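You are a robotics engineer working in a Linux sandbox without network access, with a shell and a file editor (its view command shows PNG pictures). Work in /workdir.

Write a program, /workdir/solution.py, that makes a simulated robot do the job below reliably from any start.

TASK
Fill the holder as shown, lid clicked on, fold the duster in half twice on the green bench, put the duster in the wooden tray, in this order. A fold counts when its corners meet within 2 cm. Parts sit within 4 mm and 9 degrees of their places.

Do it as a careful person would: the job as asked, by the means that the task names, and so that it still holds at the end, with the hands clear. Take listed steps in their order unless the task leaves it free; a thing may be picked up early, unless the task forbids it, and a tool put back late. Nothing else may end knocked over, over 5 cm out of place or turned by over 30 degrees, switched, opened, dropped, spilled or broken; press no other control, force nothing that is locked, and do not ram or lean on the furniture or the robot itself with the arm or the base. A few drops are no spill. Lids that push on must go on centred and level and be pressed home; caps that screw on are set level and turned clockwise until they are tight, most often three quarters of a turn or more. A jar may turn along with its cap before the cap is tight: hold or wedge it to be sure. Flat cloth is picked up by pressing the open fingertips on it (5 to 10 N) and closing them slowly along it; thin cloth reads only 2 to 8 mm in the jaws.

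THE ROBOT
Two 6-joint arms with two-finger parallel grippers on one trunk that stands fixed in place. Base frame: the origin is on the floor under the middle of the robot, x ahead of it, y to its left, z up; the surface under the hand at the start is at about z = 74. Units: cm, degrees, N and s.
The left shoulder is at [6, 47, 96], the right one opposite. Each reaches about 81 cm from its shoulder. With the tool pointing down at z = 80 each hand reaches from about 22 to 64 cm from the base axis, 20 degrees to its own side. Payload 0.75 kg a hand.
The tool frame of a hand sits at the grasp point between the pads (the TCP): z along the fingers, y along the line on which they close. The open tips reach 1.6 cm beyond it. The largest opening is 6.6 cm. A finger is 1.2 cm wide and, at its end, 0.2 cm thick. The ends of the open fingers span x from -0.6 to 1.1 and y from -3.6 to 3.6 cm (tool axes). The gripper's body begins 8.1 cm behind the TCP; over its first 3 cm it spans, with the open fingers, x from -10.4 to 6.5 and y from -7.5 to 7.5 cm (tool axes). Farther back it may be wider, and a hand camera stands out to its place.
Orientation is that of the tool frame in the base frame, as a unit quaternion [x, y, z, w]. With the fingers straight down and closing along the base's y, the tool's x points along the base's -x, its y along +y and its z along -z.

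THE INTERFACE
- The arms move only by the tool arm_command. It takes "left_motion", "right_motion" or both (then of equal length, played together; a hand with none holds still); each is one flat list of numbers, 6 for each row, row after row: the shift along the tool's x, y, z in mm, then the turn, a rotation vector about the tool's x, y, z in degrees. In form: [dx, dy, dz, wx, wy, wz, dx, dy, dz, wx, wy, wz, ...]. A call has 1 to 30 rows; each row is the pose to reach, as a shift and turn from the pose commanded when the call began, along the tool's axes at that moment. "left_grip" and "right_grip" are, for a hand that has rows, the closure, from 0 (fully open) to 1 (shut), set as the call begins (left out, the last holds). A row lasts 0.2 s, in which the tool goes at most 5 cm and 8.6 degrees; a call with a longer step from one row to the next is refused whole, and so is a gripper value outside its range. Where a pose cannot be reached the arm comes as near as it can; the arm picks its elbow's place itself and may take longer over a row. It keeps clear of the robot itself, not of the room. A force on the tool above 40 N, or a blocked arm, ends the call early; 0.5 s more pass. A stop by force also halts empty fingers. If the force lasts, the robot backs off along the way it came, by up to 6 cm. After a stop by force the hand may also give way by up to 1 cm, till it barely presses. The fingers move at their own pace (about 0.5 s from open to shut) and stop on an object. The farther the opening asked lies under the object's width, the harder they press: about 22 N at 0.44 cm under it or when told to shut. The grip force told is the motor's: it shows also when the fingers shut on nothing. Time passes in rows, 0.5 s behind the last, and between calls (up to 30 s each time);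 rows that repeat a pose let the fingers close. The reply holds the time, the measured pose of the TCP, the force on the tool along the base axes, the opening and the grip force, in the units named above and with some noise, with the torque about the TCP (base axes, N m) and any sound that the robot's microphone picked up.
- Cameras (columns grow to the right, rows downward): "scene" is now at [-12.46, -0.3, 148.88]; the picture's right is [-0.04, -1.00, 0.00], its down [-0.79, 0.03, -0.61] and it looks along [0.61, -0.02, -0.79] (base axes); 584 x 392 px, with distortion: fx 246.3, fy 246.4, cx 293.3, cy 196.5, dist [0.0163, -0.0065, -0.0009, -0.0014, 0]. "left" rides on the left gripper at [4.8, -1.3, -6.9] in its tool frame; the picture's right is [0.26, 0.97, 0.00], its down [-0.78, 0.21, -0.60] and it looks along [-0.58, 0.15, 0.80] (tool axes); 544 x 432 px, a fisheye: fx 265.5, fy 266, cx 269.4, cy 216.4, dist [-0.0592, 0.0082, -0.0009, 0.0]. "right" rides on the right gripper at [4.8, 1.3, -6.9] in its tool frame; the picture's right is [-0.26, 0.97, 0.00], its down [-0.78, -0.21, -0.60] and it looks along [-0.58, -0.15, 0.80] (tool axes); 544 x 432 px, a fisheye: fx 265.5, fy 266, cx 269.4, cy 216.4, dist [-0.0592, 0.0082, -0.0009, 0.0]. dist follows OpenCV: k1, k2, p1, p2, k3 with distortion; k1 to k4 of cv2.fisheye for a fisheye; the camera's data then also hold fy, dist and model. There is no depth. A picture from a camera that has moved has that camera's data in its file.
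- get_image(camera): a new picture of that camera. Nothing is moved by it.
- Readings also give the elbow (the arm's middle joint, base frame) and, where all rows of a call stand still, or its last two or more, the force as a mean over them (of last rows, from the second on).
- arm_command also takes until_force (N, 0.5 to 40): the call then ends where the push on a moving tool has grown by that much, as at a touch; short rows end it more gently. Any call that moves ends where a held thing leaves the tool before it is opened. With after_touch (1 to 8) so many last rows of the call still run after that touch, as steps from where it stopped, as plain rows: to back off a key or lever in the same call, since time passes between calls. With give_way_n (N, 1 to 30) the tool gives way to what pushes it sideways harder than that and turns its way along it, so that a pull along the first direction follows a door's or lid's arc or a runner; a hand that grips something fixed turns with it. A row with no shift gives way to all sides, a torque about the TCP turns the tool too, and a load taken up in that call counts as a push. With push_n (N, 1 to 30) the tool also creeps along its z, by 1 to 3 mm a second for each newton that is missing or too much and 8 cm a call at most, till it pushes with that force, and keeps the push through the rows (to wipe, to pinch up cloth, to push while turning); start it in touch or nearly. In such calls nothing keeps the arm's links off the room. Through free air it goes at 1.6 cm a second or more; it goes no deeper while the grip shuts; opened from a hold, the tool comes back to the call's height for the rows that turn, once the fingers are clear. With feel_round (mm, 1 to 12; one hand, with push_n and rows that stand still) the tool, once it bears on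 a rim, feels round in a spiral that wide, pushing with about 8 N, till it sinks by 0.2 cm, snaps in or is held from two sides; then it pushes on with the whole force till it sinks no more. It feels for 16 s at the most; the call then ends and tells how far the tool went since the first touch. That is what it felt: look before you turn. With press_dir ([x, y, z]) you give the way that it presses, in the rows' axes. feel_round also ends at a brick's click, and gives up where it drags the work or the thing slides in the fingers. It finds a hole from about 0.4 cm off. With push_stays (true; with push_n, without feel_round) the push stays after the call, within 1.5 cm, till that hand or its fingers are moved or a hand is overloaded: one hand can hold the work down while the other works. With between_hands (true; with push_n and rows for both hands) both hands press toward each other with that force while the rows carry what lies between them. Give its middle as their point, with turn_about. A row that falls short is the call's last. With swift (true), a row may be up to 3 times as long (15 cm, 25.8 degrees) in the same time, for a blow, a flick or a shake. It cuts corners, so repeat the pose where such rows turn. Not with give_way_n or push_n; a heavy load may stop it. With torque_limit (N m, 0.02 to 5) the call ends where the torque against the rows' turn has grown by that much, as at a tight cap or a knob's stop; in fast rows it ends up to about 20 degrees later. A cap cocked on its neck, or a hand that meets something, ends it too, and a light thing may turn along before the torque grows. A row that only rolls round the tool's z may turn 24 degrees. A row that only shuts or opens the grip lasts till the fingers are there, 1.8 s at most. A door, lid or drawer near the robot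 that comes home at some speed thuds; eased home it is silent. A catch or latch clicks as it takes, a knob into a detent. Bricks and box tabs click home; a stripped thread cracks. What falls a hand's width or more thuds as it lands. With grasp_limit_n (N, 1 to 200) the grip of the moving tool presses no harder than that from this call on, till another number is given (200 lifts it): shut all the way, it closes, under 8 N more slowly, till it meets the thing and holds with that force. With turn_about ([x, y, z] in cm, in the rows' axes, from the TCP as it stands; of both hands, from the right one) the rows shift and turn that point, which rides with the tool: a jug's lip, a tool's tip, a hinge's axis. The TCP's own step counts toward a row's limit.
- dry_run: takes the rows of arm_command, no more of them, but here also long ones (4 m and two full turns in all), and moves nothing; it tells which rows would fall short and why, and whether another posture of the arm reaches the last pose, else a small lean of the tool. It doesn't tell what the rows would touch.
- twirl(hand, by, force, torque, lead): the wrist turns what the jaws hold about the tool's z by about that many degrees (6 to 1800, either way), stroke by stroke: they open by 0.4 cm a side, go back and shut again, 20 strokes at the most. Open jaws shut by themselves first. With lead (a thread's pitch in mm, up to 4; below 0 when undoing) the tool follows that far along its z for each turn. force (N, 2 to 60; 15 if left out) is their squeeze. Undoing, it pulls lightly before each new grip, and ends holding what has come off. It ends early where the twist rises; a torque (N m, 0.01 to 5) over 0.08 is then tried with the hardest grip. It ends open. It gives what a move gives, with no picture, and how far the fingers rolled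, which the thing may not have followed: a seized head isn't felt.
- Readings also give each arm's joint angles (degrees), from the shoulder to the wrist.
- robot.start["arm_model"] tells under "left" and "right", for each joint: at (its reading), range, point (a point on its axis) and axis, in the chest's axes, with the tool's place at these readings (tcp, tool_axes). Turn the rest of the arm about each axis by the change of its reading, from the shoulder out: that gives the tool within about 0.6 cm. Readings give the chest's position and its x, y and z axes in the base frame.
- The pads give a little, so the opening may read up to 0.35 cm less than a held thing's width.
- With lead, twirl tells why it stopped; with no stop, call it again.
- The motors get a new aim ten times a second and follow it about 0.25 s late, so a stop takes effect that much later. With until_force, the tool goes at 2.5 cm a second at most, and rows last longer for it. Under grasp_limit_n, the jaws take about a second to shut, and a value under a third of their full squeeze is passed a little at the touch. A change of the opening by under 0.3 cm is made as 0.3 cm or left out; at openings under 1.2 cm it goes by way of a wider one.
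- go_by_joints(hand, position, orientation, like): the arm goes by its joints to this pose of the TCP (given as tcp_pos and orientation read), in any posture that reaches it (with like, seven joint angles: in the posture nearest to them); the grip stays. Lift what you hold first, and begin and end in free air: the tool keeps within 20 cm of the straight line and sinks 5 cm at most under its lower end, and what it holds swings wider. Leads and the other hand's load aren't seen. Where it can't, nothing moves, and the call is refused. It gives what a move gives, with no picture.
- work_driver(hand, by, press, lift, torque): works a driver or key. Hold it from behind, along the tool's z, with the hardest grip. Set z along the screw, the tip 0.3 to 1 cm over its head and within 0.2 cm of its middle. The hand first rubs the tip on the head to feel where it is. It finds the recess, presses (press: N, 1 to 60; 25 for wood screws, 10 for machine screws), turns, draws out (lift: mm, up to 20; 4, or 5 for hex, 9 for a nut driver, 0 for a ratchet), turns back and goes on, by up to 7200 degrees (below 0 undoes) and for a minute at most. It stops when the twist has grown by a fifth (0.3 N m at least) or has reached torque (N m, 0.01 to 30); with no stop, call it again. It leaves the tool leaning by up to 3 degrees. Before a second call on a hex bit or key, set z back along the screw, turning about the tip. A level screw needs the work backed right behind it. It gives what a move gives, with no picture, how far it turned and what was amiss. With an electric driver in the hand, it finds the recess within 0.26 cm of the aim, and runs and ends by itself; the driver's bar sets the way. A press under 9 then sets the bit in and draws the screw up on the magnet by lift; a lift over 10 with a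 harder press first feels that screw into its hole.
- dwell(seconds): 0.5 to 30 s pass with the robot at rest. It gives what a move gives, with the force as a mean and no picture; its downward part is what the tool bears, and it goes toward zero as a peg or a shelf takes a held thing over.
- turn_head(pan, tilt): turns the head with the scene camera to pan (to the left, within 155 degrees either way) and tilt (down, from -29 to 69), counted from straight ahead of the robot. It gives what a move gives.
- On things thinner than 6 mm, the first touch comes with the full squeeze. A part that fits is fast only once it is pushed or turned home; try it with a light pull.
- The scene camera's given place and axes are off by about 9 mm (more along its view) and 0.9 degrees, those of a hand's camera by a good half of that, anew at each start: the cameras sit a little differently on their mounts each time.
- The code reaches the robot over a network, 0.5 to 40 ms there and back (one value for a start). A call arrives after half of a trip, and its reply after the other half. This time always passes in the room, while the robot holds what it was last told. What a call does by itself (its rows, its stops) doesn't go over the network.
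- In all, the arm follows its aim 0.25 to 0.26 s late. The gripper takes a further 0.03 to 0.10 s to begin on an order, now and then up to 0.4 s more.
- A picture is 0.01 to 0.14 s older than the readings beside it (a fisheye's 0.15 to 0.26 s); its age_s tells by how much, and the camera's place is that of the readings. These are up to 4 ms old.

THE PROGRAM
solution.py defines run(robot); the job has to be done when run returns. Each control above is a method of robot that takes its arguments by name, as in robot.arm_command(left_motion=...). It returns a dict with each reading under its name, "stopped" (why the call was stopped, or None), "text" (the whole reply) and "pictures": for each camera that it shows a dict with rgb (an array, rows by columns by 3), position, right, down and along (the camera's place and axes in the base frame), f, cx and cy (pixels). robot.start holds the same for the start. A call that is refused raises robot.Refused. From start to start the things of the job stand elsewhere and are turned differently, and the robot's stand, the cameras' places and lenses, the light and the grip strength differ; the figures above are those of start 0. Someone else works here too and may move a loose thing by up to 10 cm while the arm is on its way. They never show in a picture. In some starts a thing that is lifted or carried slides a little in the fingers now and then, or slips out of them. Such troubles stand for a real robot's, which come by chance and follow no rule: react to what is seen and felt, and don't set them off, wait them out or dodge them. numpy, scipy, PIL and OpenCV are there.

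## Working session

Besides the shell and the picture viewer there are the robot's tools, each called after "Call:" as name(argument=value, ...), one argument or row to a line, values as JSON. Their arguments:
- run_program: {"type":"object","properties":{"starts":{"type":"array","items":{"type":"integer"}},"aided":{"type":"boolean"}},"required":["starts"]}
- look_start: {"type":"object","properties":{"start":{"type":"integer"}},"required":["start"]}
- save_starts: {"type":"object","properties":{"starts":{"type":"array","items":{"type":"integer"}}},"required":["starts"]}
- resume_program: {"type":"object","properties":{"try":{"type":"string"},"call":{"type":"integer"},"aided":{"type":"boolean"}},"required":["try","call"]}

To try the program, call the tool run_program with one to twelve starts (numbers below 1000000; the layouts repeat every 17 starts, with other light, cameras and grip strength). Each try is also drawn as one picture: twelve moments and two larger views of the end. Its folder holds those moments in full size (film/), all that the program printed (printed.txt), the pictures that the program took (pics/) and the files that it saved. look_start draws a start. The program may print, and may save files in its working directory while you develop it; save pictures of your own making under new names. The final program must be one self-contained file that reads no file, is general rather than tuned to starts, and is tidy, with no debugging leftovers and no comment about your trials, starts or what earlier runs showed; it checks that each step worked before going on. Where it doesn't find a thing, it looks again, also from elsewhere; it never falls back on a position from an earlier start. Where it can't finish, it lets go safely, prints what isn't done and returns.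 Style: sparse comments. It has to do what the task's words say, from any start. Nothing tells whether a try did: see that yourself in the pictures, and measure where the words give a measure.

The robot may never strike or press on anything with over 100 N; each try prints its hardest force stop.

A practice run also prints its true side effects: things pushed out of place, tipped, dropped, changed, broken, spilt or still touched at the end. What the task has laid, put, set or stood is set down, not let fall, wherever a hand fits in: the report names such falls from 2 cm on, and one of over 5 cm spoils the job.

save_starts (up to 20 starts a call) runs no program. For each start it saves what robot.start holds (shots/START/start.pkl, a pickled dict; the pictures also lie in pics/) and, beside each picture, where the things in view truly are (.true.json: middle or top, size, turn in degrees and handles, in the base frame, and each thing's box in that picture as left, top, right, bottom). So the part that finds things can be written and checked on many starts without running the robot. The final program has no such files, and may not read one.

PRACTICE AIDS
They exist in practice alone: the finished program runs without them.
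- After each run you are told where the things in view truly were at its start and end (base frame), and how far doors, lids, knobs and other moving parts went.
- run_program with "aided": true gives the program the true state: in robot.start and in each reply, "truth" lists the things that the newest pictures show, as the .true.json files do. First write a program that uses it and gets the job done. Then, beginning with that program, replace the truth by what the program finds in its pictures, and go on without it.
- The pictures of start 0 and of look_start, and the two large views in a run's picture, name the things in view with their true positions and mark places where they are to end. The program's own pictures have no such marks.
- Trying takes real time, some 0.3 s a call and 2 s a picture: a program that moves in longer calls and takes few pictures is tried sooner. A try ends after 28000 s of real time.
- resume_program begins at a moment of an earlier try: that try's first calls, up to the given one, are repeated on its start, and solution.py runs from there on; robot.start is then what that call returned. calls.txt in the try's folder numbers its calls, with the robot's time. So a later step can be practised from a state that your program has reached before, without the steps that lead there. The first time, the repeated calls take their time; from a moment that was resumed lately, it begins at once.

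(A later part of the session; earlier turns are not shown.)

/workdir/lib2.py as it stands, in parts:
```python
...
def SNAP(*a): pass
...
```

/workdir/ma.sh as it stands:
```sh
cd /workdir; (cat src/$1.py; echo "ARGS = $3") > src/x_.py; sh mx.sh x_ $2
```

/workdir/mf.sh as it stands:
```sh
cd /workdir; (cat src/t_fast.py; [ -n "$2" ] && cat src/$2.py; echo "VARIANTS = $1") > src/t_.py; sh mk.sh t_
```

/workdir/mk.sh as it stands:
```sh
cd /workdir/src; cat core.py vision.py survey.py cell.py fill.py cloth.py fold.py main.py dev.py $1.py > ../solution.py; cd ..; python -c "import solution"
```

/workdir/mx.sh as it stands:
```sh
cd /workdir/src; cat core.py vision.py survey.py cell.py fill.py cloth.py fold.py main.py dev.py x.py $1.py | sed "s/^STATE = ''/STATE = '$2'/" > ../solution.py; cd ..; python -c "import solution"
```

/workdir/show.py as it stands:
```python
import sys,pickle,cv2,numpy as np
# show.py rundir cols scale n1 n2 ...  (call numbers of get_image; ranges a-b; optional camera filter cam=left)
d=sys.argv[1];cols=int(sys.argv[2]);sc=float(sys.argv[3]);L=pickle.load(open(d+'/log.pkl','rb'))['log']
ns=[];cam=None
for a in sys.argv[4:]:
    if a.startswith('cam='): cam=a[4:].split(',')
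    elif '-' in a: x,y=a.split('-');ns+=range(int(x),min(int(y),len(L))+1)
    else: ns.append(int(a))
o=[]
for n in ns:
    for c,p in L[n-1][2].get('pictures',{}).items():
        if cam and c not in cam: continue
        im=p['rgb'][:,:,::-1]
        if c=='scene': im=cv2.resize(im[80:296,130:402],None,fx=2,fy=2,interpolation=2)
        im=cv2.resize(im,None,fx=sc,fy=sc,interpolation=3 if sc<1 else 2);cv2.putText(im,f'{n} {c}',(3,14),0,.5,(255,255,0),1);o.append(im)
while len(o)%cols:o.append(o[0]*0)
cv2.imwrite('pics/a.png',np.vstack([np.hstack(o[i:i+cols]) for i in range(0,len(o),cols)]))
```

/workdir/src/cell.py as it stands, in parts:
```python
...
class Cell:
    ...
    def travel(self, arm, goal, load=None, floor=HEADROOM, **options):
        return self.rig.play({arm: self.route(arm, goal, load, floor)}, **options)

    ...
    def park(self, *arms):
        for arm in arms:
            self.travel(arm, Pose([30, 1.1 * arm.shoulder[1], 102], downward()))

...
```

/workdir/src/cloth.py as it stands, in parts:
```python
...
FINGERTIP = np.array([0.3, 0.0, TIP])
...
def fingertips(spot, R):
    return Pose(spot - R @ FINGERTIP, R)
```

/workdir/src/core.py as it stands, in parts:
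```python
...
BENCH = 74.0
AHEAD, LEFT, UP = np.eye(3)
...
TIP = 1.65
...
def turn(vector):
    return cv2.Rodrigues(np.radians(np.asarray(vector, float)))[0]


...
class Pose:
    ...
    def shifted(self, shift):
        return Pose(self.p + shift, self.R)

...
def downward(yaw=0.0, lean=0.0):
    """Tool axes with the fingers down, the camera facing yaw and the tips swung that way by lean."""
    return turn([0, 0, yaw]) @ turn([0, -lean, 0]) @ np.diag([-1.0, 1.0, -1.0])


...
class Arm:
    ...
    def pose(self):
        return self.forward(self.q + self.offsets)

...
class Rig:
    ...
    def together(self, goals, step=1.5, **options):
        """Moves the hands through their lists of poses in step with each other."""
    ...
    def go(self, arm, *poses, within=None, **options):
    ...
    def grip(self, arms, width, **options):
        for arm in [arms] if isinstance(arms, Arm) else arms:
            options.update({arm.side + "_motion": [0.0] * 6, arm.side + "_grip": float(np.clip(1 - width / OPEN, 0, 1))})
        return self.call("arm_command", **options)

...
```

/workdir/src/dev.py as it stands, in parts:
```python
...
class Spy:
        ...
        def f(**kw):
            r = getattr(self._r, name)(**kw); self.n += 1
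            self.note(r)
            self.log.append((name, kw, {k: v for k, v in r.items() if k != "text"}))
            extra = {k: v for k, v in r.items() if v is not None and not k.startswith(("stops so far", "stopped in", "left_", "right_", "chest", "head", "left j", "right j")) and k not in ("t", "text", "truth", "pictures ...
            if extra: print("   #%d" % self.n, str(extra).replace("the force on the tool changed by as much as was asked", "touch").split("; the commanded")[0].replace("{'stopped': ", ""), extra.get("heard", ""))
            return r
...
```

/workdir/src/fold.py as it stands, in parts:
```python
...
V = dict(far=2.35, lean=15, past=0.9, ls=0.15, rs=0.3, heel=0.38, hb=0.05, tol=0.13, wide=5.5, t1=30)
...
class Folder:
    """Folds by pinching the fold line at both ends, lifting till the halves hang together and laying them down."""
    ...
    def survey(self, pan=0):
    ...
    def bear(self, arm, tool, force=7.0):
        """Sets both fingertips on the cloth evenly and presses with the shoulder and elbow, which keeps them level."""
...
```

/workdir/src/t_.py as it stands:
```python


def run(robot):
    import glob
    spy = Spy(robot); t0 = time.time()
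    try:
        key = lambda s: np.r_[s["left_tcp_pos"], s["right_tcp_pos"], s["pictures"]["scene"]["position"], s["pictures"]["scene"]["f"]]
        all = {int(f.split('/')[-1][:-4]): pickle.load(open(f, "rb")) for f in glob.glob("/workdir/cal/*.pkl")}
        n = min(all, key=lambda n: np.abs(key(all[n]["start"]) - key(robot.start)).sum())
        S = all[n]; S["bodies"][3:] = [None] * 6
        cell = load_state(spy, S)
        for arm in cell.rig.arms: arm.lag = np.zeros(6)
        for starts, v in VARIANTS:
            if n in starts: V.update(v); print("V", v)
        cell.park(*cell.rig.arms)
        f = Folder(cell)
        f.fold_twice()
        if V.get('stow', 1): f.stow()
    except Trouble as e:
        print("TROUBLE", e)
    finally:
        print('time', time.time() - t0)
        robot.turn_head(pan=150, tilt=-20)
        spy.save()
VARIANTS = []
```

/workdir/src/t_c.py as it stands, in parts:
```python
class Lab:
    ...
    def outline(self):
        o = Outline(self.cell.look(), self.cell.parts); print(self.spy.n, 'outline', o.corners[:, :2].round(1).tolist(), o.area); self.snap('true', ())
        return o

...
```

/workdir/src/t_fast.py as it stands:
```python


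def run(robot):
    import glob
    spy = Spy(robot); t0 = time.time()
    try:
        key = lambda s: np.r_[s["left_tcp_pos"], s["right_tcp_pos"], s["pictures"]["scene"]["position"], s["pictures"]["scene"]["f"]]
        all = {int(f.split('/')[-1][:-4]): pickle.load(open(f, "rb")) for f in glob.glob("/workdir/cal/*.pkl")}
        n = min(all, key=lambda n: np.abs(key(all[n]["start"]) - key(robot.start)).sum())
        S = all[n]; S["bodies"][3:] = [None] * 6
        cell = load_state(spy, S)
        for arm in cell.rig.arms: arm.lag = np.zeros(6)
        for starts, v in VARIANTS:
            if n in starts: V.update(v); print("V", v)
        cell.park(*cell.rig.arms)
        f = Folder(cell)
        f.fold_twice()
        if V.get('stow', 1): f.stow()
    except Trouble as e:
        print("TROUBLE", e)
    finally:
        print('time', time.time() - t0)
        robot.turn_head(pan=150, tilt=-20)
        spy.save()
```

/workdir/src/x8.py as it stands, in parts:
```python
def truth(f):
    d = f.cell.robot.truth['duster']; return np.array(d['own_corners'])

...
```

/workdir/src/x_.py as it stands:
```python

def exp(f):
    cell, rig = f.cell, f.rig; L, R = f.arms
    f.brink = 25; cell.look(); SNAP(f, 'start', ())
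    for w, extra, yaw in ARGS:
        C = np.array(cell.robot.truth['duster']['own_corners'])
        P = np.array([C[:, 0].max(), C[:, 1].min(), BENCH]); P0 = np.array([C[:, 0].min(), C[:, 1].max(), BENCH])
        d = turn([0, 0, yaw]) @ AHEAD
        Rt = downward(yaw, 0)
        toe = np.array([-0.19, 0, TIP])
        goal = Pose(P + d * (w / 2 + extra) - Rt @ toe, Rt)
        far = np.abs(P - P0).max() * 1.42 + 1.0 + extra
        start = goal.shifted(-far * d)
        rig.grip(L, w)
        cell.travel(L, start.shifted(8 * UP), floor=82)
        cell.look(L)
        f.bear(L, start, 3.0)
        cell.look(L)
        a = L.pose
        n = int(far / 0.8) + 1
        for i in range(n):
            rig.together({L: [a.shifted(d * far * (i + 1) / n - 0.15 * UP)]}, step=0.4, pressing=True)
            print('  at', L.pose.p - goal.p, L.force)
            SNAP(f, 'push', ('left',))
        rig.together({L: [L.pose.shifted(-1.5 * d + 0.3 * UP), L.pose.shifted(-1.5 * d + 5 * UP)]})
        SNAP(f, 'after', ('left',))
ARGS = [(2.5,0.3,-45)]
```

View /workdir/pics/a.png

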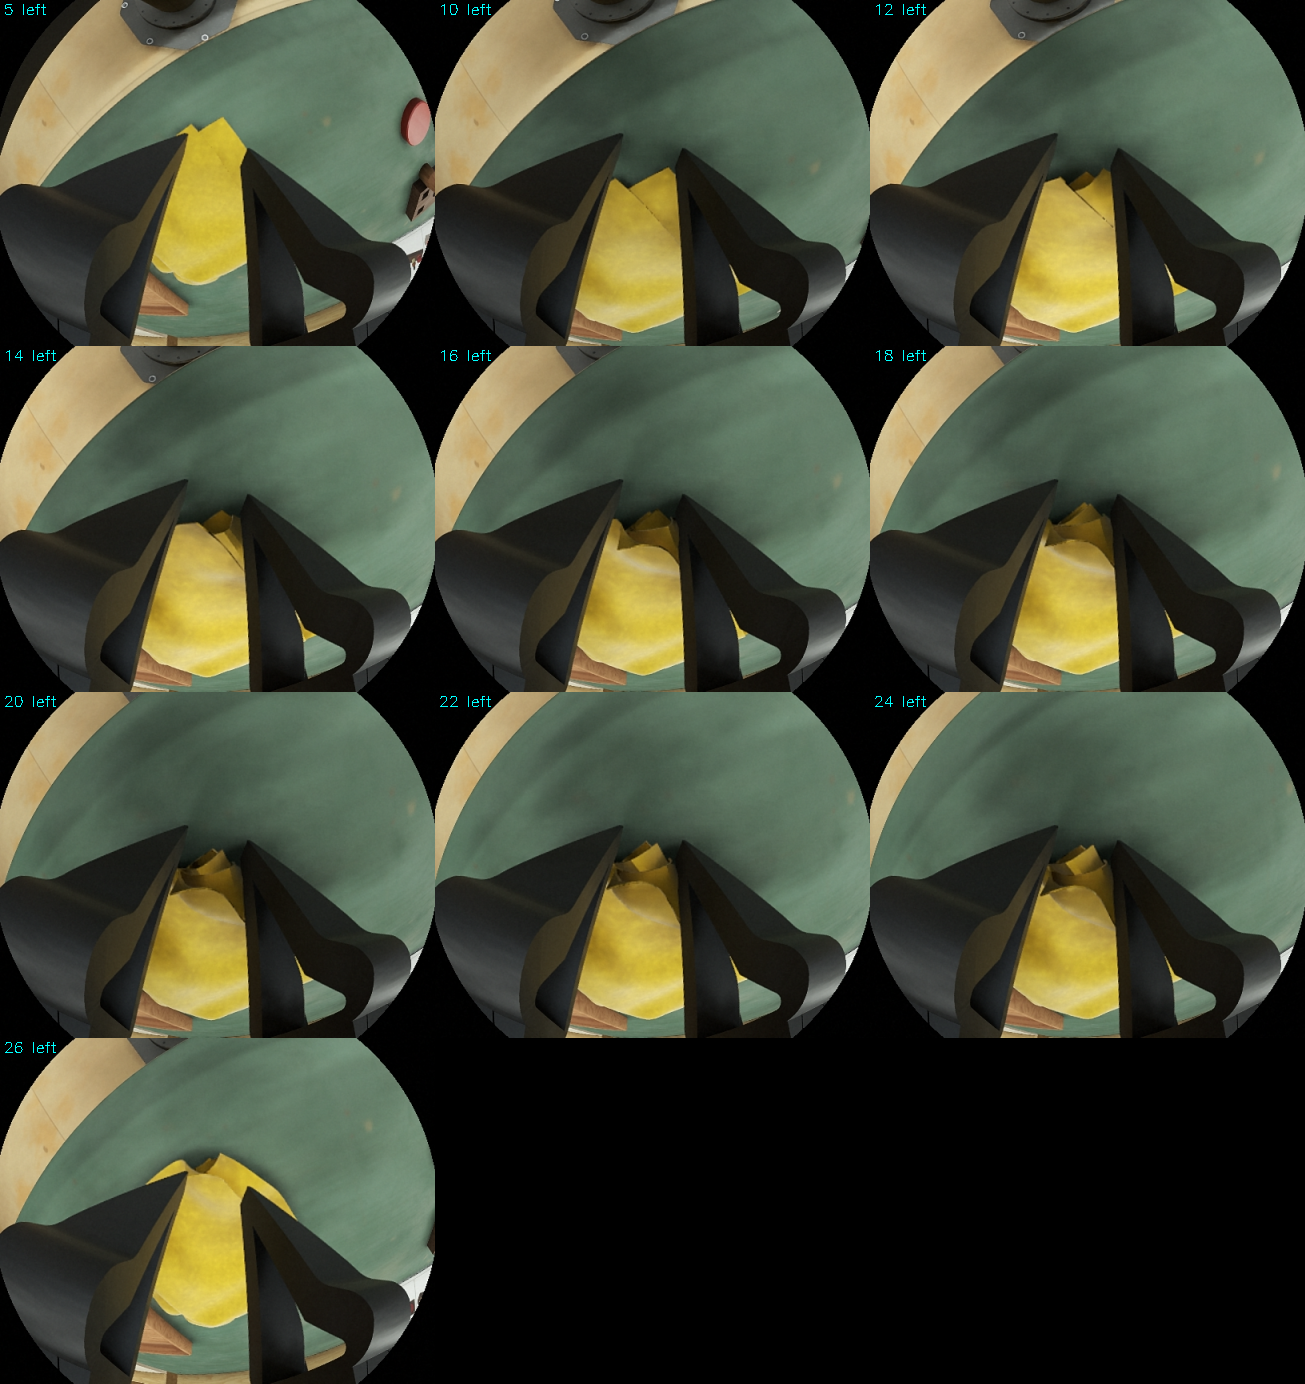

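```bash
cd /workdir; cat > src/x16.py <<'E'

def fence(f, arm, spot, d, far, w, yaw, n, z=0.15):
    cell, rig = f.cell, f.rig
    Rt = downward(yaw, 0)
    tips = np.array([[x, y * (w / 2 + 0.23), TIP] for x in (-0.19, 0.78) for y in (-1, 1)]) @ Rt.T
    start = Pose(spot - Rt @ FINGERTIP + z * UP, Rt)
    start = start.shifted(-d * ((tips - Rt @ FINGERTIP) @ d).max() - 1.0 * d)
    rig.grip(arm, w)
    cell.travel(arm, start.shifted(6 * UP), floor=82)
    rig.go(arm, start, step=1.0, within=0.15)
    SNAP(f, 'down', (arm.side,))
    for i in range(n):
        rig.go(arm, start.shifted(d * (1.0 + far * (i + 1) / n)), step=0.5)
        SNAP(f, 'push %.1f' % (far * (i + 1) / n), (arm.side,))
    rig.go(arm, arm.pose.shifted(-1.5 * d), arm.pose.shifted(-2.5 * d + 6 * UP))
    SNAP(f, 'after', (arm.side,))
    cell.park(arm)

def exp(f):
    cell, rig = f.cell, f.rig; L, R = f.arms
    f.brink = 25; f.survey()
    for side, at, far, w, yaw, n in ARGS:
        P = f.outline.points; c = f.outline.corners
        x = c[:2, 0].mean() + at
        near = P[np.abs(P[:, 0] - x) < max(w / 2, 1) + 0.5]
        if side == 'R': fence(f, R, np.array([x, near[:, 1].min(), BENCH]), LEFT, far, w, yaw, n)
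        else: fence(f, L, np.array([x, near[:, 1].max(), BENCH]), -LEFT, far, w, yaw, n)
        f.survey()
E
sh ma.sh x16 c42 "[('R',4,2.4,4.0,90,4),('L',3,1.8,3.0,-90,3)]"
```

```text
(no output)
```

Call:
resume_program(
  try="141_start42",
  call=76,
  aided=true,
)

```text
start 42: the program ran to its end; ended at 209 s after 40 calls; force stops 0; side effects: none; picture: runs/144_start42/film.png
truly, at the start (base frame, cm): polish tin middle [40.7, 20.7, 76.1], turned -104.0 degrees; lemon oil bottle middle [41.3, 39.5, 78.7], turned -97.0 degrees; round wax brush middle [49.6, 29.5, 79.6], turned 103.0 degrees; pale filler stick middle [37.8, 32.3, 77.1], turned 117.0 degrees; dark filler stick middle [56.9, 46.0, 77.1], turned -82.0 degrees; red lid middle [29.5, 40.2, 74.6], turned 76.0 degrees; duster middle [47.6, -4.9, 74.0], its own corners [[30.5, 13.4, 74.1], [29.7, -20.9, 74.1], [63.8, -22.4, 74.1], [64.6, 11.9, 74.1]], 100% lying open; green bench top [65.0, -3.0, 74.0], turned -90.0 degrees; wooden tray top [55.9, -43.3, 74.5], turned -63.0 degrees
truly, at the end (base frame, cm): polish tin middle [40.7, 20.7, 76.1], turned -104.0 degrees; lemon oil bottle middle [41.3, 39.5, 78.7], turned -97.0 degrees; round wax brush middle [49.6, 29.5, 79.6], turned 103.0 degrees; pale filler stick middle [37.8, 32.3, 77.1], turned 117.0 degrees; dark filler stick middle [56.9, 46.0, 77.1], turned -82.0 degrees; red lid middle [29.5, 40.2, 74.6], turned 76.0 degrees; duster middle [36.5, -8.7, 74.4], its own corners [[28.8, 0.8, 74.1], [28.8, -0.6, 74.4], [28.2, -1.2, 74.3], [28.5, -0.5, 74.2]], 28% lying open; green bench top [65.0, -3.0, 74.0], turned -90.0 degrees; wooden tray top [55.9, -43.3, 74.5], turned -63.0 degrees; wooden tray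 middle [55.9, -43.3, 75.5], turned -63.0 degrees
```

```bash
cd /workdir; d=$(ls -td runs/* | head -1); echo $d; cat $d/debug.txt; python show.py $d 4 0.6 1-60 cam=left,right
```

```text
runs/144_start42
  tray 1.0
2 outline area 319 ext 16.3 17.4 c3 28.7 -1.0 x 0.2 0.2 -0.4 y 1.3 -0.1 -0.8 ALL 2.2
8 down c3 28.7 -1.0 x 0.2 0.2 -0.4 y 1.3 -0.1 -0.8 ALL 2.2
10 push 0.6 c3 28.7 -1.0 x 0.2 0.2 -0.4 y 1.3 -0.1 -0.8 ALL 2.2
12 push 1.2 c3 28.7 -1.0 x 0.2 0.2 -0.4 y 1.3 -0.1 -0.8 ALL 2.2
14 push 1.8 c3 28.7 -1.0 x 0.2 0.2 -0.4 y 1.3 -0.1 -0.8 ALL 2.2
16 push 2.4 c3 28.7 -1.0 x 0.2 0.2 -0.3 y 1.4 -0.1 -0.7 ALL 2.2
18 after c3 28.7 -0.9 x 0.2 0.2 -0.3 y 1.3 -0.2 -0.8 ALL 2.2
  tray 1.0
21 outline area 312 ext 15.9 17.4 c3 28.7 -0.9 x 0.2 0.2 -0.3 y 1.3 -0.2 -0.8 ALL 2.2
29 down c3 28.7 -0.9 x 0.2 0.2 -0.3 y 1.3 -0.2 -0.8 ALL 2.2
31 push 0.6 c3 28.7 -0.9 x 0.2 0.2 -0.3 y 1.3 -0.2 -0.8 ALL 2.2
33 push 1.2 c3 28.7 -0.9 x 0.2 0.2 -0.3 y 1.3 -0.2 -0.8 ALL 2.2
35 push 1.8 c3 28.7 -1.2 x 0.2 0.3 -0.3 y 1.2 -0.2 -0.7 ALL 2.0
37 after c3 28.5 -0.5 x 0.3 0.3 -0.3 y 1.3 -0.1 -0.7 ALL 2.1
  tray 1.0
40 outline area 310 ext 16.3 17.0 c3 28.5 -0.5 x 0.3 0.3 -0.3 y 1.3 -0.1 -0.7 ALL 2.1
```

View /workdir/pics/a.png

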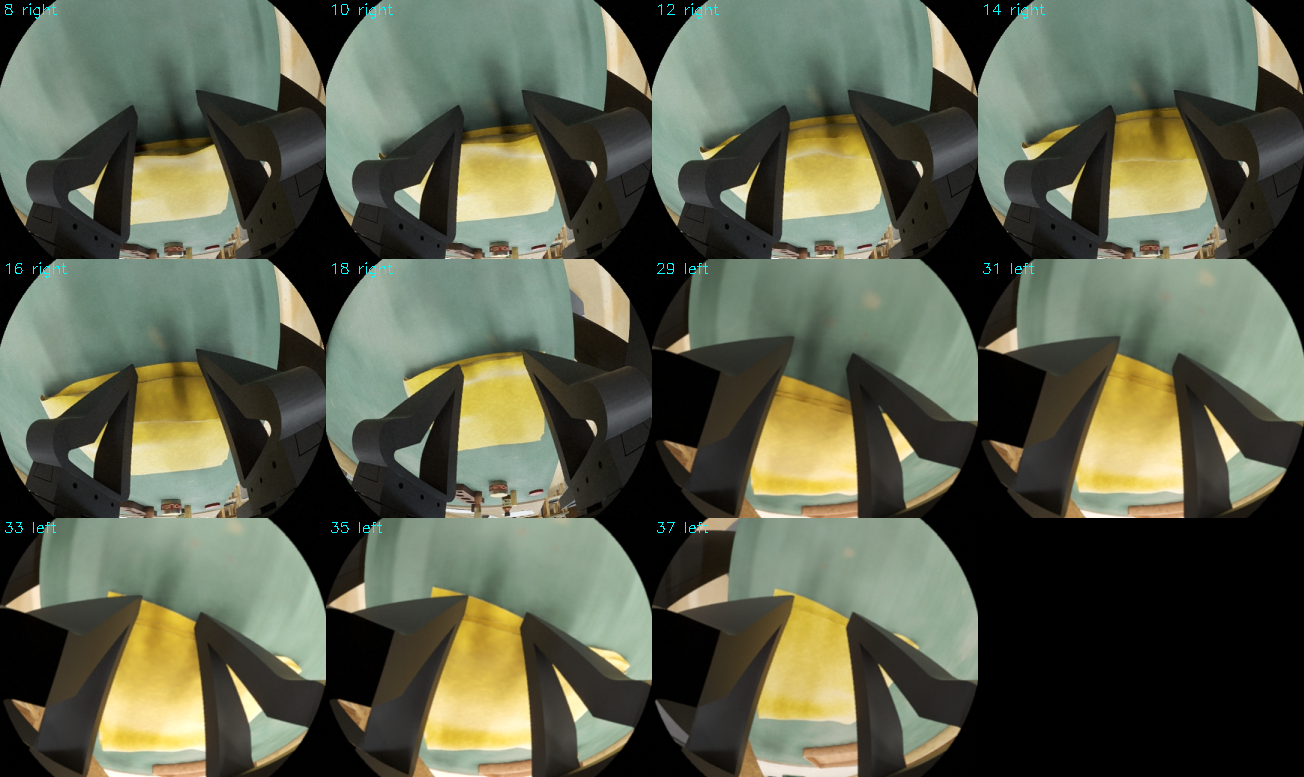

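```bash
cd /workdir; cat > src/y6.py <<'E'

def gather(f):
    cell, rig = f.cell, f.rig; L, R = f.arms
    C = np.array(cell.robot.truth['duster']['own_corners'])
    yaw = -45; d = turn([0, 0, yaw]) @ AHEAD
    M = (C.max(0) + C.min(0)) / 2; M[2] = BENCH
    Rt = downward(yaw, 0); w = V.get('w', 6.4)
    goal = fingertips(M + d * V.get('D', 2.2), Rt)
    start = goal.shifted(-V.get('run', 0) * d)
    rig.grip(L, w)
    cell.travel(L, start.shifted(6 * UP), floor=82)
    f.bear(L, start, 3.0)
    SNAP(f, 'g-down', ('left',))
    if V.get('run', 0):
        rig.together({L: [L.pose.shifted(V['run'] * d - 0.15 * UP)]}, step=0.4, pressing=True)
        SNAP(f, 'g-run', ('left',))
    rig.grip(L, 0, grasp_limit_n=30)
    SNAP(f, 'gripped', ('left',))
    a = L.pose; s = np.array([-2, 4, 0.]); h = V.get('h', 6)
    rig.go(L, a.shifted(0.3 * s + h * UP), step=1.0)
    SNAP(f, 'g-up', ('left',))
    rig.go(L, a.shifted(0.8 * s + 0.5 * h * UP), a.shifted(s + 0.3 * UP), step=1.0)
    SNAP(f, 'g-laid', ('left',))
    rig.grip(L, 4.5)
    rig.go(L, L.pose.shifted(-2 * d + 0.5 * UP), L.pose.shifted(-2 * d + 6 * UP), step=1.0)
    SNAP(f, 'g-after', ('left',))
    cell.park(L); f.survey()
Folder.stow = gather
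E
sh mf.sh "[((0,3,4),dict(D=2.0,w=6.4)),((8,9,12),dict(D=2.0,w=4.0,run=1.5)),((34,38,42),dict(D=1.4,w=5.0,h=9))]" y6
```

```text
(no output)
```

Call:
run_program(
  starts=[0,3,4,8,9,12,34,38,42],
  aided=true,
)

```text
start 0: the program ran to its end; ended at 210 s after 106 calls; force stops 0; side effects: none; picture: runs/145_start0/film.png
truly, at the start (base frame, cm): polish tin middle [42.6, 28.0, 76.1], turned -127.0 degrees; lemon oil bottle middle [49.0, 45.1, 78.7], turned 162.0 degrees; round wax brush middle [49.6, 22.2, 79.6], turned -173.0 degrees; pale filler stick middle [43.6, 42.2, 77.1], turned 76.0 degrees; dark filler stick middle [29.1, 27.3, 77.1], turned -91.0 degrees; red lid middle [39.0, 18.1, 74.6], turned 103.0 degrees; duster middle [49.1, -3.8, 74.0], its own corners [[31.6, 14.1, 74.1], [31.5, -20.2, 74.1], [65.7, -21.0, 74.1], [65.8, 13.4, 74.1]], 100% lying open; green bench top [65.0, -3.0, 74.0], turned -90.0 degrees; wooden tray top [45.5, -36.4, 74.5], turned -105.0 degrees; wooden tray middle [45.5, -36.4, 75.5], turned -105.0 degrees; leaflet middle [80.7, 25.6, 87.3], turned -107.0 degrees
truly, at the end (base frame, cm): polish tin middle [42.6, 28.0, 76.1], turned -127.0 degrees; round wax brush middle [49.6, 22.2, 79.6], turned -173.0 degrees; red lid middle [39.0, 18.1, 74.6], turned 103.0 degrees; duster middle [34.8, -5.2, 74.9], its own corners [[29.6, 3.4, 74.1], [28.8, 4.6, 75.4], [28.6, 4.8, 74.8], [27.9, 3.0, 74.1]], 26% lying open; wooden tray top [45.5, -36.4, 74.5], turned -105.0 degrees; wooden tray middle [45.5, -36.4, 75.5], turned -105.0 degrees

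start 3: the program ran to its end; ended at 186 s after 95 calls; force stops 0; side effects: none; picture: runs/145_start3/film.png
truly, at the start (base frame, cm): polish tin middle [36.4, 29.0, 76.1], turned -5.0 degrees; lemon oil bottle middle [26.7, 48.6, 78.7], turned 24.0 degrees; round wax brush middle [24.7, 40.5, 79.6], turned -137.0 degrees; pale filler stick middle [30.2, 33.5, 77.1], turned -83.0 degrees; dark filler stick middle [39.6, 57.8, 77.1], turned -53.0 degrees; red lid middle [27.3, 26.4, 74.6], turned 106.0 degrees; duster middle [39.9, 1.3, 74.0], its own corners [[20.8, 17.4, 74.1], [24.1, -16.8, 74.1], [58.1, -14.1, 74.1], [54.8, 20.0, 74.1]], 100% lying open; green bench top [60.0, 2.0, 74.0], turned -90.0 degrees; wooden tray middle [47.4, -35.8, 75.5], turned -75.0 degrees
truly, at the end (base frame, cm): polish tin middle [36.4, 29.0, 76.1], turned -5.0 degrees; red lid middle [27.3, 26.4, 74.6], turned 106.0 degrees; duster middle [34.4, -4.0, 74.7], its own corners [[27.3, 4.3, 74.1], [27.3, 4.4, 75.8], [26.8, 4.4, 75.4], [27.3, 3.4, 74.8]], 25% lying open; green bench top [60.0, 2.0, 74.0], turned -90.0 degrees; wooden tray top [47.4, -35.8, 74.5], turned -75.0 degrees; wooden tray middle [47.4, -35.8, 75.5], turned -75.0 degrees

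start 4: the program ran to its end; ended at 191 s after 99 calls; force stops 0; side effects: none; picture: runs/145_start4/film.png
truly, at the start (base frame, cm): polish tin middle [45.1, 20.2, 76.1], turned 174.0 degrees; lemon oil bottle middle [28.2, 36.7, 78.7], turned 114.0 degrees; round wax brush middle [55.0, 48.4, 79.6], turned 48.0 degrees; pale filler stick middle [42.3, 38.7, 77.1], turned -110.0 degrees; dark filler stick middle [47.3, 27.7, 77.1], turned 65.0 degrees; red lid middle [36.2, 23.6, 74.6], turned 104.0 degrees; duster middle [43.7, -6.0, 74.0], its own corners [[26.7, 12.4, 74.1], [25.7, -22.0, 74.1], [59.9, -23.5, 74.1], [60.7, 10.7, 74.1]], 100% lying open; green bench top [65.0, -3.0, 74.0], turned -90.0 degrees; wooden tray top [55.1, -39.1, 74.5], turned -94.0 degrees
truly, at the end (base frame, cm): polish tin middle [45.1, 20.2, 76.1], turned 174.0 degrees; dark filler stick middle [47.3, 27.7, 77.1], turned 65.0 degrees; red lid middle [36.2, 23.6, 74.6], turned 104.0 degrees; duster middle [35.1, -5.1, 74.6], its own corners [[28.2, 4.7, 74.1], [28.0, 1.9, 74.7], [28.1, 2.6, 74.8], [27.2, 3.0, 74.2]], 26% lying open; green bench top [65.0, -3.0, 74.0], turned -90.0 degrees; wooden tray top [55.1, -39.1, 74.5], turned -94.0 degrees; wooden tray middle [55.1, -39.1, 75.5], turned -94.0 degrees

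start 8: the program ran to its end; ended at 205 s after 106 calls; force stops 0; side effects: none; picture: runs/145_start8/film.png
truly, at the start (base frame, cm): polish tin middle [40.7, 20.7, 76.1], turned -104.0 degrees; lemon oil bottle middle [41.3, 39.5, 78.7], turned -97.0 degrees; round wax brush middle [49.6, 29.5, 79.6], turned 103.0 degrees; pale filler stick middle [37.8, 32.3, 77.1], turned 117.0 degrees; dark filler stick middle [56.9, 46.0, 77.1], turned -82.0 degrees; red lid middle [29.5, 40.2, 74.6], turned 76.0 degrees; duster middle [47.6, -4.9, 74.0], its own corners [[30.5, 13.4, 74.1], [29.7, -20.9, 74.1], [63.8, -22.4, 74.1], [64.6, 11.8, 74.1]], 100% lying open; green bench top [65.0, -3.0, 74.0], turned -90.0 degrees; wooden tray top [55.9, -43.3, 74.5], turned -63.0 degrees
truly, at the end (base frame, cm): polish tin middle [40.7, 20.7, 76.1], turned -104.0 degrees; round wax brush middle [49.6, 29.5, 79.6], turned 103.0 degrees; duster middle [35.3, -7.5, 74.8], its own corners [[29.0, -0.7, 74.1], [27.7, 2.3, 74.2], [27.7, 3.4, 74.1], [28.6, -1.6, 74.1]], 28% lying open; wooden tray top [55.9, -43.3, 74.5], turned -63.0 degrees; wooden tray middle [55.9, -43.3, 75.5], turned -63.0 degrees

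start 9: the program ran to its end; ended at 178 s after 97 calls; force stops 0; side effects: none; picture: runs/145_start9/film.png
truly, at the start (base frame, cm): polish tin middle [40.1, 29.4, 76.1], turned 36.0 degrees; lemon oil bottle middle [41.5, 17.8, 78.7], turned 180.0 degrees; round wax brush middle [41.0, 39.8, 79.6], turned -85.0 degrees; pale filler stick middle [32.5, 30.5, 77.1], turned -55.0 degrees; dark filler stick middle [47.7, 43.1, 77.1], turned 42.0 degrees; red lid middle [41.7, 47.8, 74.6], turned 80.0 degrees; duster middle [44.3, -3.4, 74.0], its own corners [[25.5, 13.2, 74.1], [28.0, -21.1, 74.1], [62.2, -19.3, 74.1], [59.7, 15.0, 74.1]], 100% lying open; green bench top [65.0, -3.0, 74.0], turned -90.0 degrees; wooden tray top [55.9, -44.2, 74.5], turned -75.0 degrees
truly, at the end (base frame, cm): polish tin middle [40.1, 29.4, 76.1], turned 36.0 degrees; round wax brush middle [41.0, 39.8, 79.6], turned -85.0 degrees; pale filler stick middle [32.5, 30.5, 77.1], turned -55.0 degrees; red lid middle [41.7, 47.8, 74.6], turned 80.0 degrees; duster middle [34.6, -11.6, 75.0], its own corners [[28.4, -0.4, 74.1], [28.9, 1.8, 74.1], [19.7, -17.9, 73.3], [32.1, -15.0, 74.1]], 35% lying open; wooden tray middle [55.9, -44.2, 75.5], turned -75.0 degrees
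TROUBLE the duster lies rumpled

start 12: the program ran to its end; ended at 181 s after 96 calls; force stops 0; side effects: none; picture: runs/145_start12/film.png
truly, at the start (base frame, cm): polish tin middle [27.4, 36.7, 76.1], turned -134.0 degrees; lemon oil bottle middle [26.7, 26.8, 78.7], turned 75.0 degrees; round wax brush middle [38.6, 44.1, 79.6], turned 120.0 degrees; pale filler stick middle [32.4, 51.0, 77.1], turned -79.0 degrees; dark filler stick middle [37.2, 35.7, 77.1], turned 15.0 degrees; red lid middle [31.7, 19.6, 74.6], turned 16.0 degrees; duster middle [40.2, -0.9, 74.0], its own corners [[23.2, 17.5, 74.1], [22.2, -16.9, 74.1], [56.4, -18.5, 74.1], [57.2, 15.8, 74.1]], 100% lying open; green bench top [60.0, -3.0, 74.0], turned -90.0 degrees; wooden tray top [51.3, -44.4, 74.5], turned -96.0 degrees
truly, at the end (base frame, cm): lemon oil bottle middle [26.7, 26.8, 78.7], turned 75.0 degrees; red lid middle [31.7, 19.6, 74.6], turned 16.0 degrees; duster middle [35.1, -7.1, 74.4], its own corners [[30.8, 0.7, 74.1], [27.9, 3.2, 74.3], [27.8, 3.3, 74.1], [29.2, -0.3, 74.1]], 30% lying open; wooden tray middle [51.3, -44.4, 75.5], turned -96.0 degrees

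start 34: the program ran to its end; ended at 195 s after 95 calls; force stops 0; side effects: none; picture: runs/145_start34/film.png
truly, at the start (base frame, cm): polish tin middle [42.6, 28.0, 76.1], turned -127.0 degrees; lemon oil bottle middle [49.0, 45.1, 78.7], turned 162.0 degrees; round wax brush middle [49.6, 22.2, 79.6], turned -173.0 degrees; pale filler stick middle [43.6, 42.2, 77.1], turned 76.0 degrees; dark filler stick middle [29.1, 27.3, 77.1], turned -91.0 degrees; red lid middle [39.0, 18.1, 74.6], turned 103.0 degrees; duster middle [49.1, -3.8, 74.0], its own corners [[31.6, 14.1, 74.1], [31.5, -20.2, 74.1], [65.7, -21.0, 74.1], [65.8, 13.4, 74.1]], 100% lying open; green bench top [65.0, -3.0, 74.0], turned -90.0 degrees; wooden tray top [45.5, -36.4, 74.5], turned -105.0 degrees; leaflet middle [80.7, 25.6, 87.3], turned -107.0 degrees
truly, at the end (base frame, cm): polish tin middle [42.6, 28.0, 76.1], turned -127.0 degrees; round wax brush middle [49.6, 22.2, 79.6], turned -173.0 degrees; red lid middle [39.0, 18.1, 74.6], turned 103.0 degrees; duster middle [34.2, -4.2, 74.9], its own corners [[28.0, 4.5, 75.2], [27.1, 2.0, 74.1], [27.3, 3.3, 74.3], [27.6, 3.3, 74.1]], 23% lying open; wooden tray top [45.5, -36.4, 74.5], turned -105.0 degrees; wooden tray middle [45.5, -36.4, 75.5], turned -105.0 degrees

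start 38: the program ran to its end; ended at 192 s after 103 calls; force stops 0; side effects: none; picture: runs/145_start38/film.png
truly, at the start (base frame, cm): polish tin middle [45.1, 20.2, 76.1], turned 174.0 degrees; lemon oil bottle middle [28.3, 36.7, 78.7], turned 114.0 degrees; round wax brush middle [55.0, 48.4, 79.6], turned 48.0 degrees; pale filler stick middle [42.3, 38.7, 77.1], turned -110.0 degrees; dark filler stick middle [47.3, 27.7, 77.1], turned 65.0 degrees; red lid middle [36.2, 23.6, 74.6], turned 104.0 degrees; duster middle [43.7, -6.0, 74.0], its own corners [[26.7, 12.4, 74.1], [25.7, -22.0, 74.1], [59.9, -23.6, 74.1], [60.7, 10.7, 74.1]], 100% lying open; green bench top [65.0, -3.0, 74.0], turned -90.0 degrees; wooden tray top [55.1, -39.1, 74.5], turned -94.0 degrees
truly, at the end (base frame, cm): polish tin middle [45.1, 20.2, 76.1], turned 174.0 degrees; dark filler stick middle [47.3, 27.7, 77.1], turned 65.0 degrees; red lid middle [36.2, 23.6, 74.6], turned 104.0 degrees; duster middle [33.8, -5.6, 74.9], its own corners [[24.6, 1.0, 74.1], [26.0, 1.3, 76.1], [26.0, 2.9, 75.4], [26.0, 1.5, 74.8]], 24% lying open; wooden tray top [55.1, -39.1, 74.5], turned -94.0 degrees; wooden tray middle [55.1, -39.1, 75.5], turned -94.0 degrees

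start 42: the program ran to its end; ended at 198 s after 107 calls; force stops 0; side effects: none; picture: runs/145_start42/film.png
truly, at the start (base frame, cm): polish tin middle [40.7, 20.7, 76.1], turned -104.0 degrees; lemon oil bottle middle [41.3, 39.5, 78.7], turned -97.0 degrees; round wax brush middle [49.6, 29.5, 79.6], turned 103.0 degrees; pale filler stick middle [37.8, 32.3, 77.1], turned 117.0 degrees; dark filler stick middle [56.9, 46.0, 77.1], turned -82.0 degrees; red lid middle [29.5, 40.2, 74.6], turned 76.0 degrees; duster middle [47.6, -4.9, 74.0], its own corners [[30.5, 13.4, 74.1], [29.7, -20.9, 74.1], [63.8, -22.4, 74.1], [64.6, 11.9, 74.1]], 100% lying open; green bench top [65.0, -3.0, 74.0], turned -90.0 degrees; wooden tray top [55.9, -43.3, 74.5], turned -63.0 degrees
truly, at the end (base frame, cm): polish tin middle [40.7, 20.7, 76.1], turned -104.0 degrees; round wax brush middle [49.6, 29.5, 79.6], turned 103.0 degrees; duster middle [32.5, -5.2, 75.0], its own corners [[26.0, 3.5, 75.0], [25.3, 1.5, 75.1], [25.5, 1.7, 75.3], [25.4, 2.1, 74.1]], 24% lying open; green bench top [65.0, -3.0, 74.0], turned -90.0 degrees; wooden tray top [55.9, -43.3, 74.5], turned -63.0 degrees; wooden tray middle [55.9, -43.3, 75.5], turned -63.0 degrees
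```

```bash
cd /workdir; for d in runs/145_*; do echo $d; grep -E "^V|outline.*ALL|g-|gripped|TROUB" $d/debug.txt | sed 's/area.*c3/c3/'; done
```

```text
runs/145_start0
V {'D': 2.0, 'w': 6.4}
82 outline c3 29.9 -1.3 x 0.6 0.1 -0.3 y 0.9 1.1 1.2 ALL 1.2
93 g-down c3 29.9 -1.3 x 0.6 0 -0.3 y 0.9 1.3 1.2 ALL 1.3
95 gripped c3 30.7 -0.5 x 1.0 -0.1 -0.7 y 1.0 -0.4 0.1 z -0.5 2.0 1.7 ALL 3.1 w 0.7 3.28
97 g-up c3 30.1 0.3 x -1.1 -0.2 -0.5 y 1.3 -0.2 0.6 z -6.3 2.5 1.9 ALL 9.0
99 g-laid c3 28.8 3.0 x 0.9 -0.2 -0.6 y 0.2 -0.2 0.6 z -0.7 2.5 1.9 ALL 3.4
102 g-after c3 27.9 3.0 x 1.7 0.9 0.7 y 0.4 1.6 1.8 z 0 1.3 0.7 ALL 2.2
105 outline c3 27.9 3.0 x 1.7 0.9 0.7 y 0.4 1.6 1.8 z 0 1.3 0.7 ALL 2.2
runs/145_start12
V {'D': 2.0, 'w': 4.0, 'run': 1.5}
74 outline c3 28.8 -0.5 x 1.2 -0.1 -0.7 y 1.3 0 -0.3 ALL 2.5
81 g-down c3 28.8 -0.4 x 1.2 -0.2 -0.8 y 1.3 0 -0.2 ALL 2.5
83 g-run c3 29.3 -1.4 x 1.8 0 -0.5 y 1.6 0 -0.4 ALL 3.0
85 gripped c3 30 -0.7 x 1.1 0.3 -0.2 y 0.9 -0.5 0 ALL 1.6 w 0.16 3.27
87 g-up c3 29.2 -0.4 x 1.6 0.5 0.6 y 1.1 0.6 0.9 z 0 5.9 4.7 ALL 6.0
89 g-laid c3 29.2 -0.3 x 1.6 -0.8 -0.9 y 1.0 3.0 3.6 z 0 0.7 -0.1 ALL 3.7
92 g-after c3 29.2 -0.3 x 1.6 -1.3 -1.4 y 1.0 3.5 3.6 ALL 4.0
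95 outline c3 29.2 -0.3 x 1.6 -1.3 -1.4 y 1.0 3.5 3.6 ALL 4.0
runs/145_start3
V {'D': 2.0, 'w': 6.4}
76 outline c3 29.5 -0.3 x 0.2 -0.2 -0.9 y 0.8 0.5 -0.1 ALL 1.4
82 g-down c3 29.5 -0.3 x 0.2 -0.3 -0.9 y 0.8 0.5 -0.1 ALL 1.4
84 gripped c3 29.3 -0.7 x -0.3 0.1 -0.5 y 0.5 0.3 0.5 z 0 1.1 0.4 ALL 1.2 w 0.32 3.3
86 g-up c3 28.8 0.3 x -0.3 0.1 -0.4 y 0.6 0.4 0.5 z 0 1.2 0.4 ALL 1.3
88 g-laid c3 27.4 3.3 x -0.3 0.1 -0.5 y 0.5 0.3 0.5 z 0.1 1.2 0.4 ALL 1.2
91 g-after c3 27.3 3.4 x 0 0 -0.5 y 0.9 1.0 1.0 z -0.7 1.0 0.6 ALL 1.7
94 outline c3 27.3 3.4 x 0 0 -0.5 y 0.9 1.0 1.0 z -0.7 1.0 0.6 ALL 1.7
runs/145_start34
V {'D': 1.4, 'w': 5.0, 'h': 9}
74 outline c3 29.5 -1.2 x 0.3 0.1 -0.2 y 1.3 -0.9 0 ALL 2.2
82 g-down c3 29.5 -1.2 x 0.3 0 -0.2 y 1.3 -1.0 -0.1 ALL 2.4
84 gripped c3 29.8 -1.3 x 0 0.4 -0.3 y 0.1 -0.6 0.2 z 0.6 0 0.2 ALL 1.1 w 0.33 3.28
86 g-up c3 29.2 0 x 0 0.5 -0.3 y 0.1 -0.7 0.2 z 0.6 0 0.1 ALL 1.2
88 g-laid c3 27.9 2.5 x 0 0.5 -0.3 y 0.1 -0.6 0.2 z 0.7 0 0.2 ALL 1.1
91 g-after c3 27.6 3.3 x 0.4 -0.5 -0.3 y 1.2 -1.3 0 z 1.1 0 0.2 ALL 2.9
94 outline c3 27.6 3.3 x 0.4 -0.5 -0.3 y 1.2 -1.3 0 z 1.1 0 0.2 ALL 2.9
runs/145_start38
V {'D': 1.4, 'w': 5.0, 'h': 9}
83 outline c3 28.6 -1.4 x 0.1 -0.2 -0.1 y 0.4 -1.4 0.3 ALL 1.8
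90 g-down c3 28.6 -1.4 x 0.1 -0.2 -0.1 y 0.4 -1.3 0.3 ALL 1.8
92 gripped c3 28.5 -1.4 x -0.7 0.7 -0.2 y -0.6 -1.0 0.3 z -0.8 0.3 0.4 ALL 1.8 w 0.24 3.29
94 g-up c3 27.9 -0.1 x -3.2 0.7 -0.2 y 1.0 -1.0 0.3 z -9.2 0.3 0.4 ALL 10.5
96 g-laid c3 26.4 2.6 x -1.8 0.7 -0.2 y -1.6 -1.0 0.3 z -1.6 0.2 0.3 ALL 3.1
99 g-after c3 26.0 1.5 x -1.4 0 0 y -0.5 -0.2 1.4 z -0.7 1.3 0.6 ALL 2.7
102 outline c3 26.0 1.5 x -1.4 0 0 y -0.5 -0.2 1.4 z -0.7 1.3 0.6 ALL 2.7
runs/145_start4
V {'D': 2.0, 'w': 6.4}
78 outline c3 30.1 0.2 x 0.1 -0.8 -1.1 y 1.1 -3.2 -2.4 ALL 4.4
86 g-down c3 30.1 0.3 x 0.1 -0.8 -1.2 y 1.1 -3.2 -2.4 ALL 4.4
88 gripped c3 29.6 -0.8 x -0.7 1.6 1.1 y 0.7 -1.1 -0.4 z -1.0 -0.5 -0.3 ALL 3.0 w 0.3 3.29
90 g-up c3 29.0 0.6 x -1.1 1.4 0.9 y 2.7 -1.3 -0.6 z -6.7 -0.4 -0.2 ALL 7.9
92 g-laid c3 27.7 2.9 x 0.4 1.6 1.0 y 1.6 -1.2 -0.5 z -1.6 -0.4 -0.2 ALL 3.3
95 g-after c3 27.2 3.0 x 1.0 0.8 0.9 y 1.7 -1.1 -0.4 z -0.1 0.5 0.6 ALL 2.9
98 outline c3 27.2 3.0 x 1.0 0.8 0.9 y 1.7 -1.1 -0.4 z -0.1 0.5 0.6 ALL 2.9
runs/145_start42
V {'D': 1.4, 'w': 5.0, 'h': 9}
82 outline c3 28.3 -0.8 x 0.5 0 -0.2 y 1.2 -0.6 -0.1 ALL 1.9
94 g-down c3 28.3 -0.7 x 0.4 0 -0.3 y 1.2 -0.7 -0.1 ALL 2.0
96 gripped c3 28.6 -1.3 x -0.2 0.5 0.7 y 0.4 -0.5 -0.5 z 1.3 1.5 1.9 ALL 2.1 w 0.21 3.29
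98 g-up c3 27.9 0 x -0.1 0.6 0.8 y 0.4 -0.6 -0.5 z 1.2 1.5 1.8 ALL 2.0
100 g-laid c3 26.7 2.8 x -0.2 0.6 0.8 y 0.4 -0.5 -0.7 z 1.2 1.5 2.0 ALL 2.3
103 g-after c3 25.4 2.1 x 0.6 -0.1 0.1 y 1.4 -0.6 -0.4 z 0.9 1.0 1.2 ALL 2.1
106 outline c3 25.4 2.1 x 0.6 -0.1 0.1 y 1.4 -0.6 -0.4 z 0.9 1.0 1.2 ALL 2.1
runs/145_start8
V {'D': 2.0, 'w': 4.0, 'run': 1.5}
83 outline c3 28.5 -1.8 x 0.3 0 -0.2 y 1.0 0.7 1.4 ALL 1.4
91 g-down c3 28.5 -1.8 x 0.3 0 -0.2 y 1.0 0.7 1.4 ALL 1.4
93 g-run c3 28.6 -1.9 x 0.4 1.0 0.1 y 1.0 0.5 1.2 ALL 1.2
95 gripped c3 28.7 -1.8 x 0.3 0.8 0.4 y 0.9 -1.0 1.2 z 0 0.5 0 ALL 2.3 w 0.2 3.27
97 g-up c3 28.6 -1.7 x 0.4 0.3 -0.2 y 1.0 0.3 2.6 z -0.1 6.2 5.3 ALL 6.3
99 g-laid c3 28.6 -1.6 x 0.4 -1.1 -1.0 y 0.9 2.8 5.0 z -0.1 1.1 0 ALL 5.1
102 g-after c3 28.6 -1.6 x 0.4 -0.9 -0.9 y 0.9 3.9 5.0 ALL 5.1
105 outline c3 28.6 -1.6 x 0.4 -0.9 -0.9 y 0.9 3.9 5.0 ALL 5.1
runs/145_start9
V {'D': 2.0, 'w': 4.0, 'run': 1.5}
TROUBLE the duster lies rumpled
```

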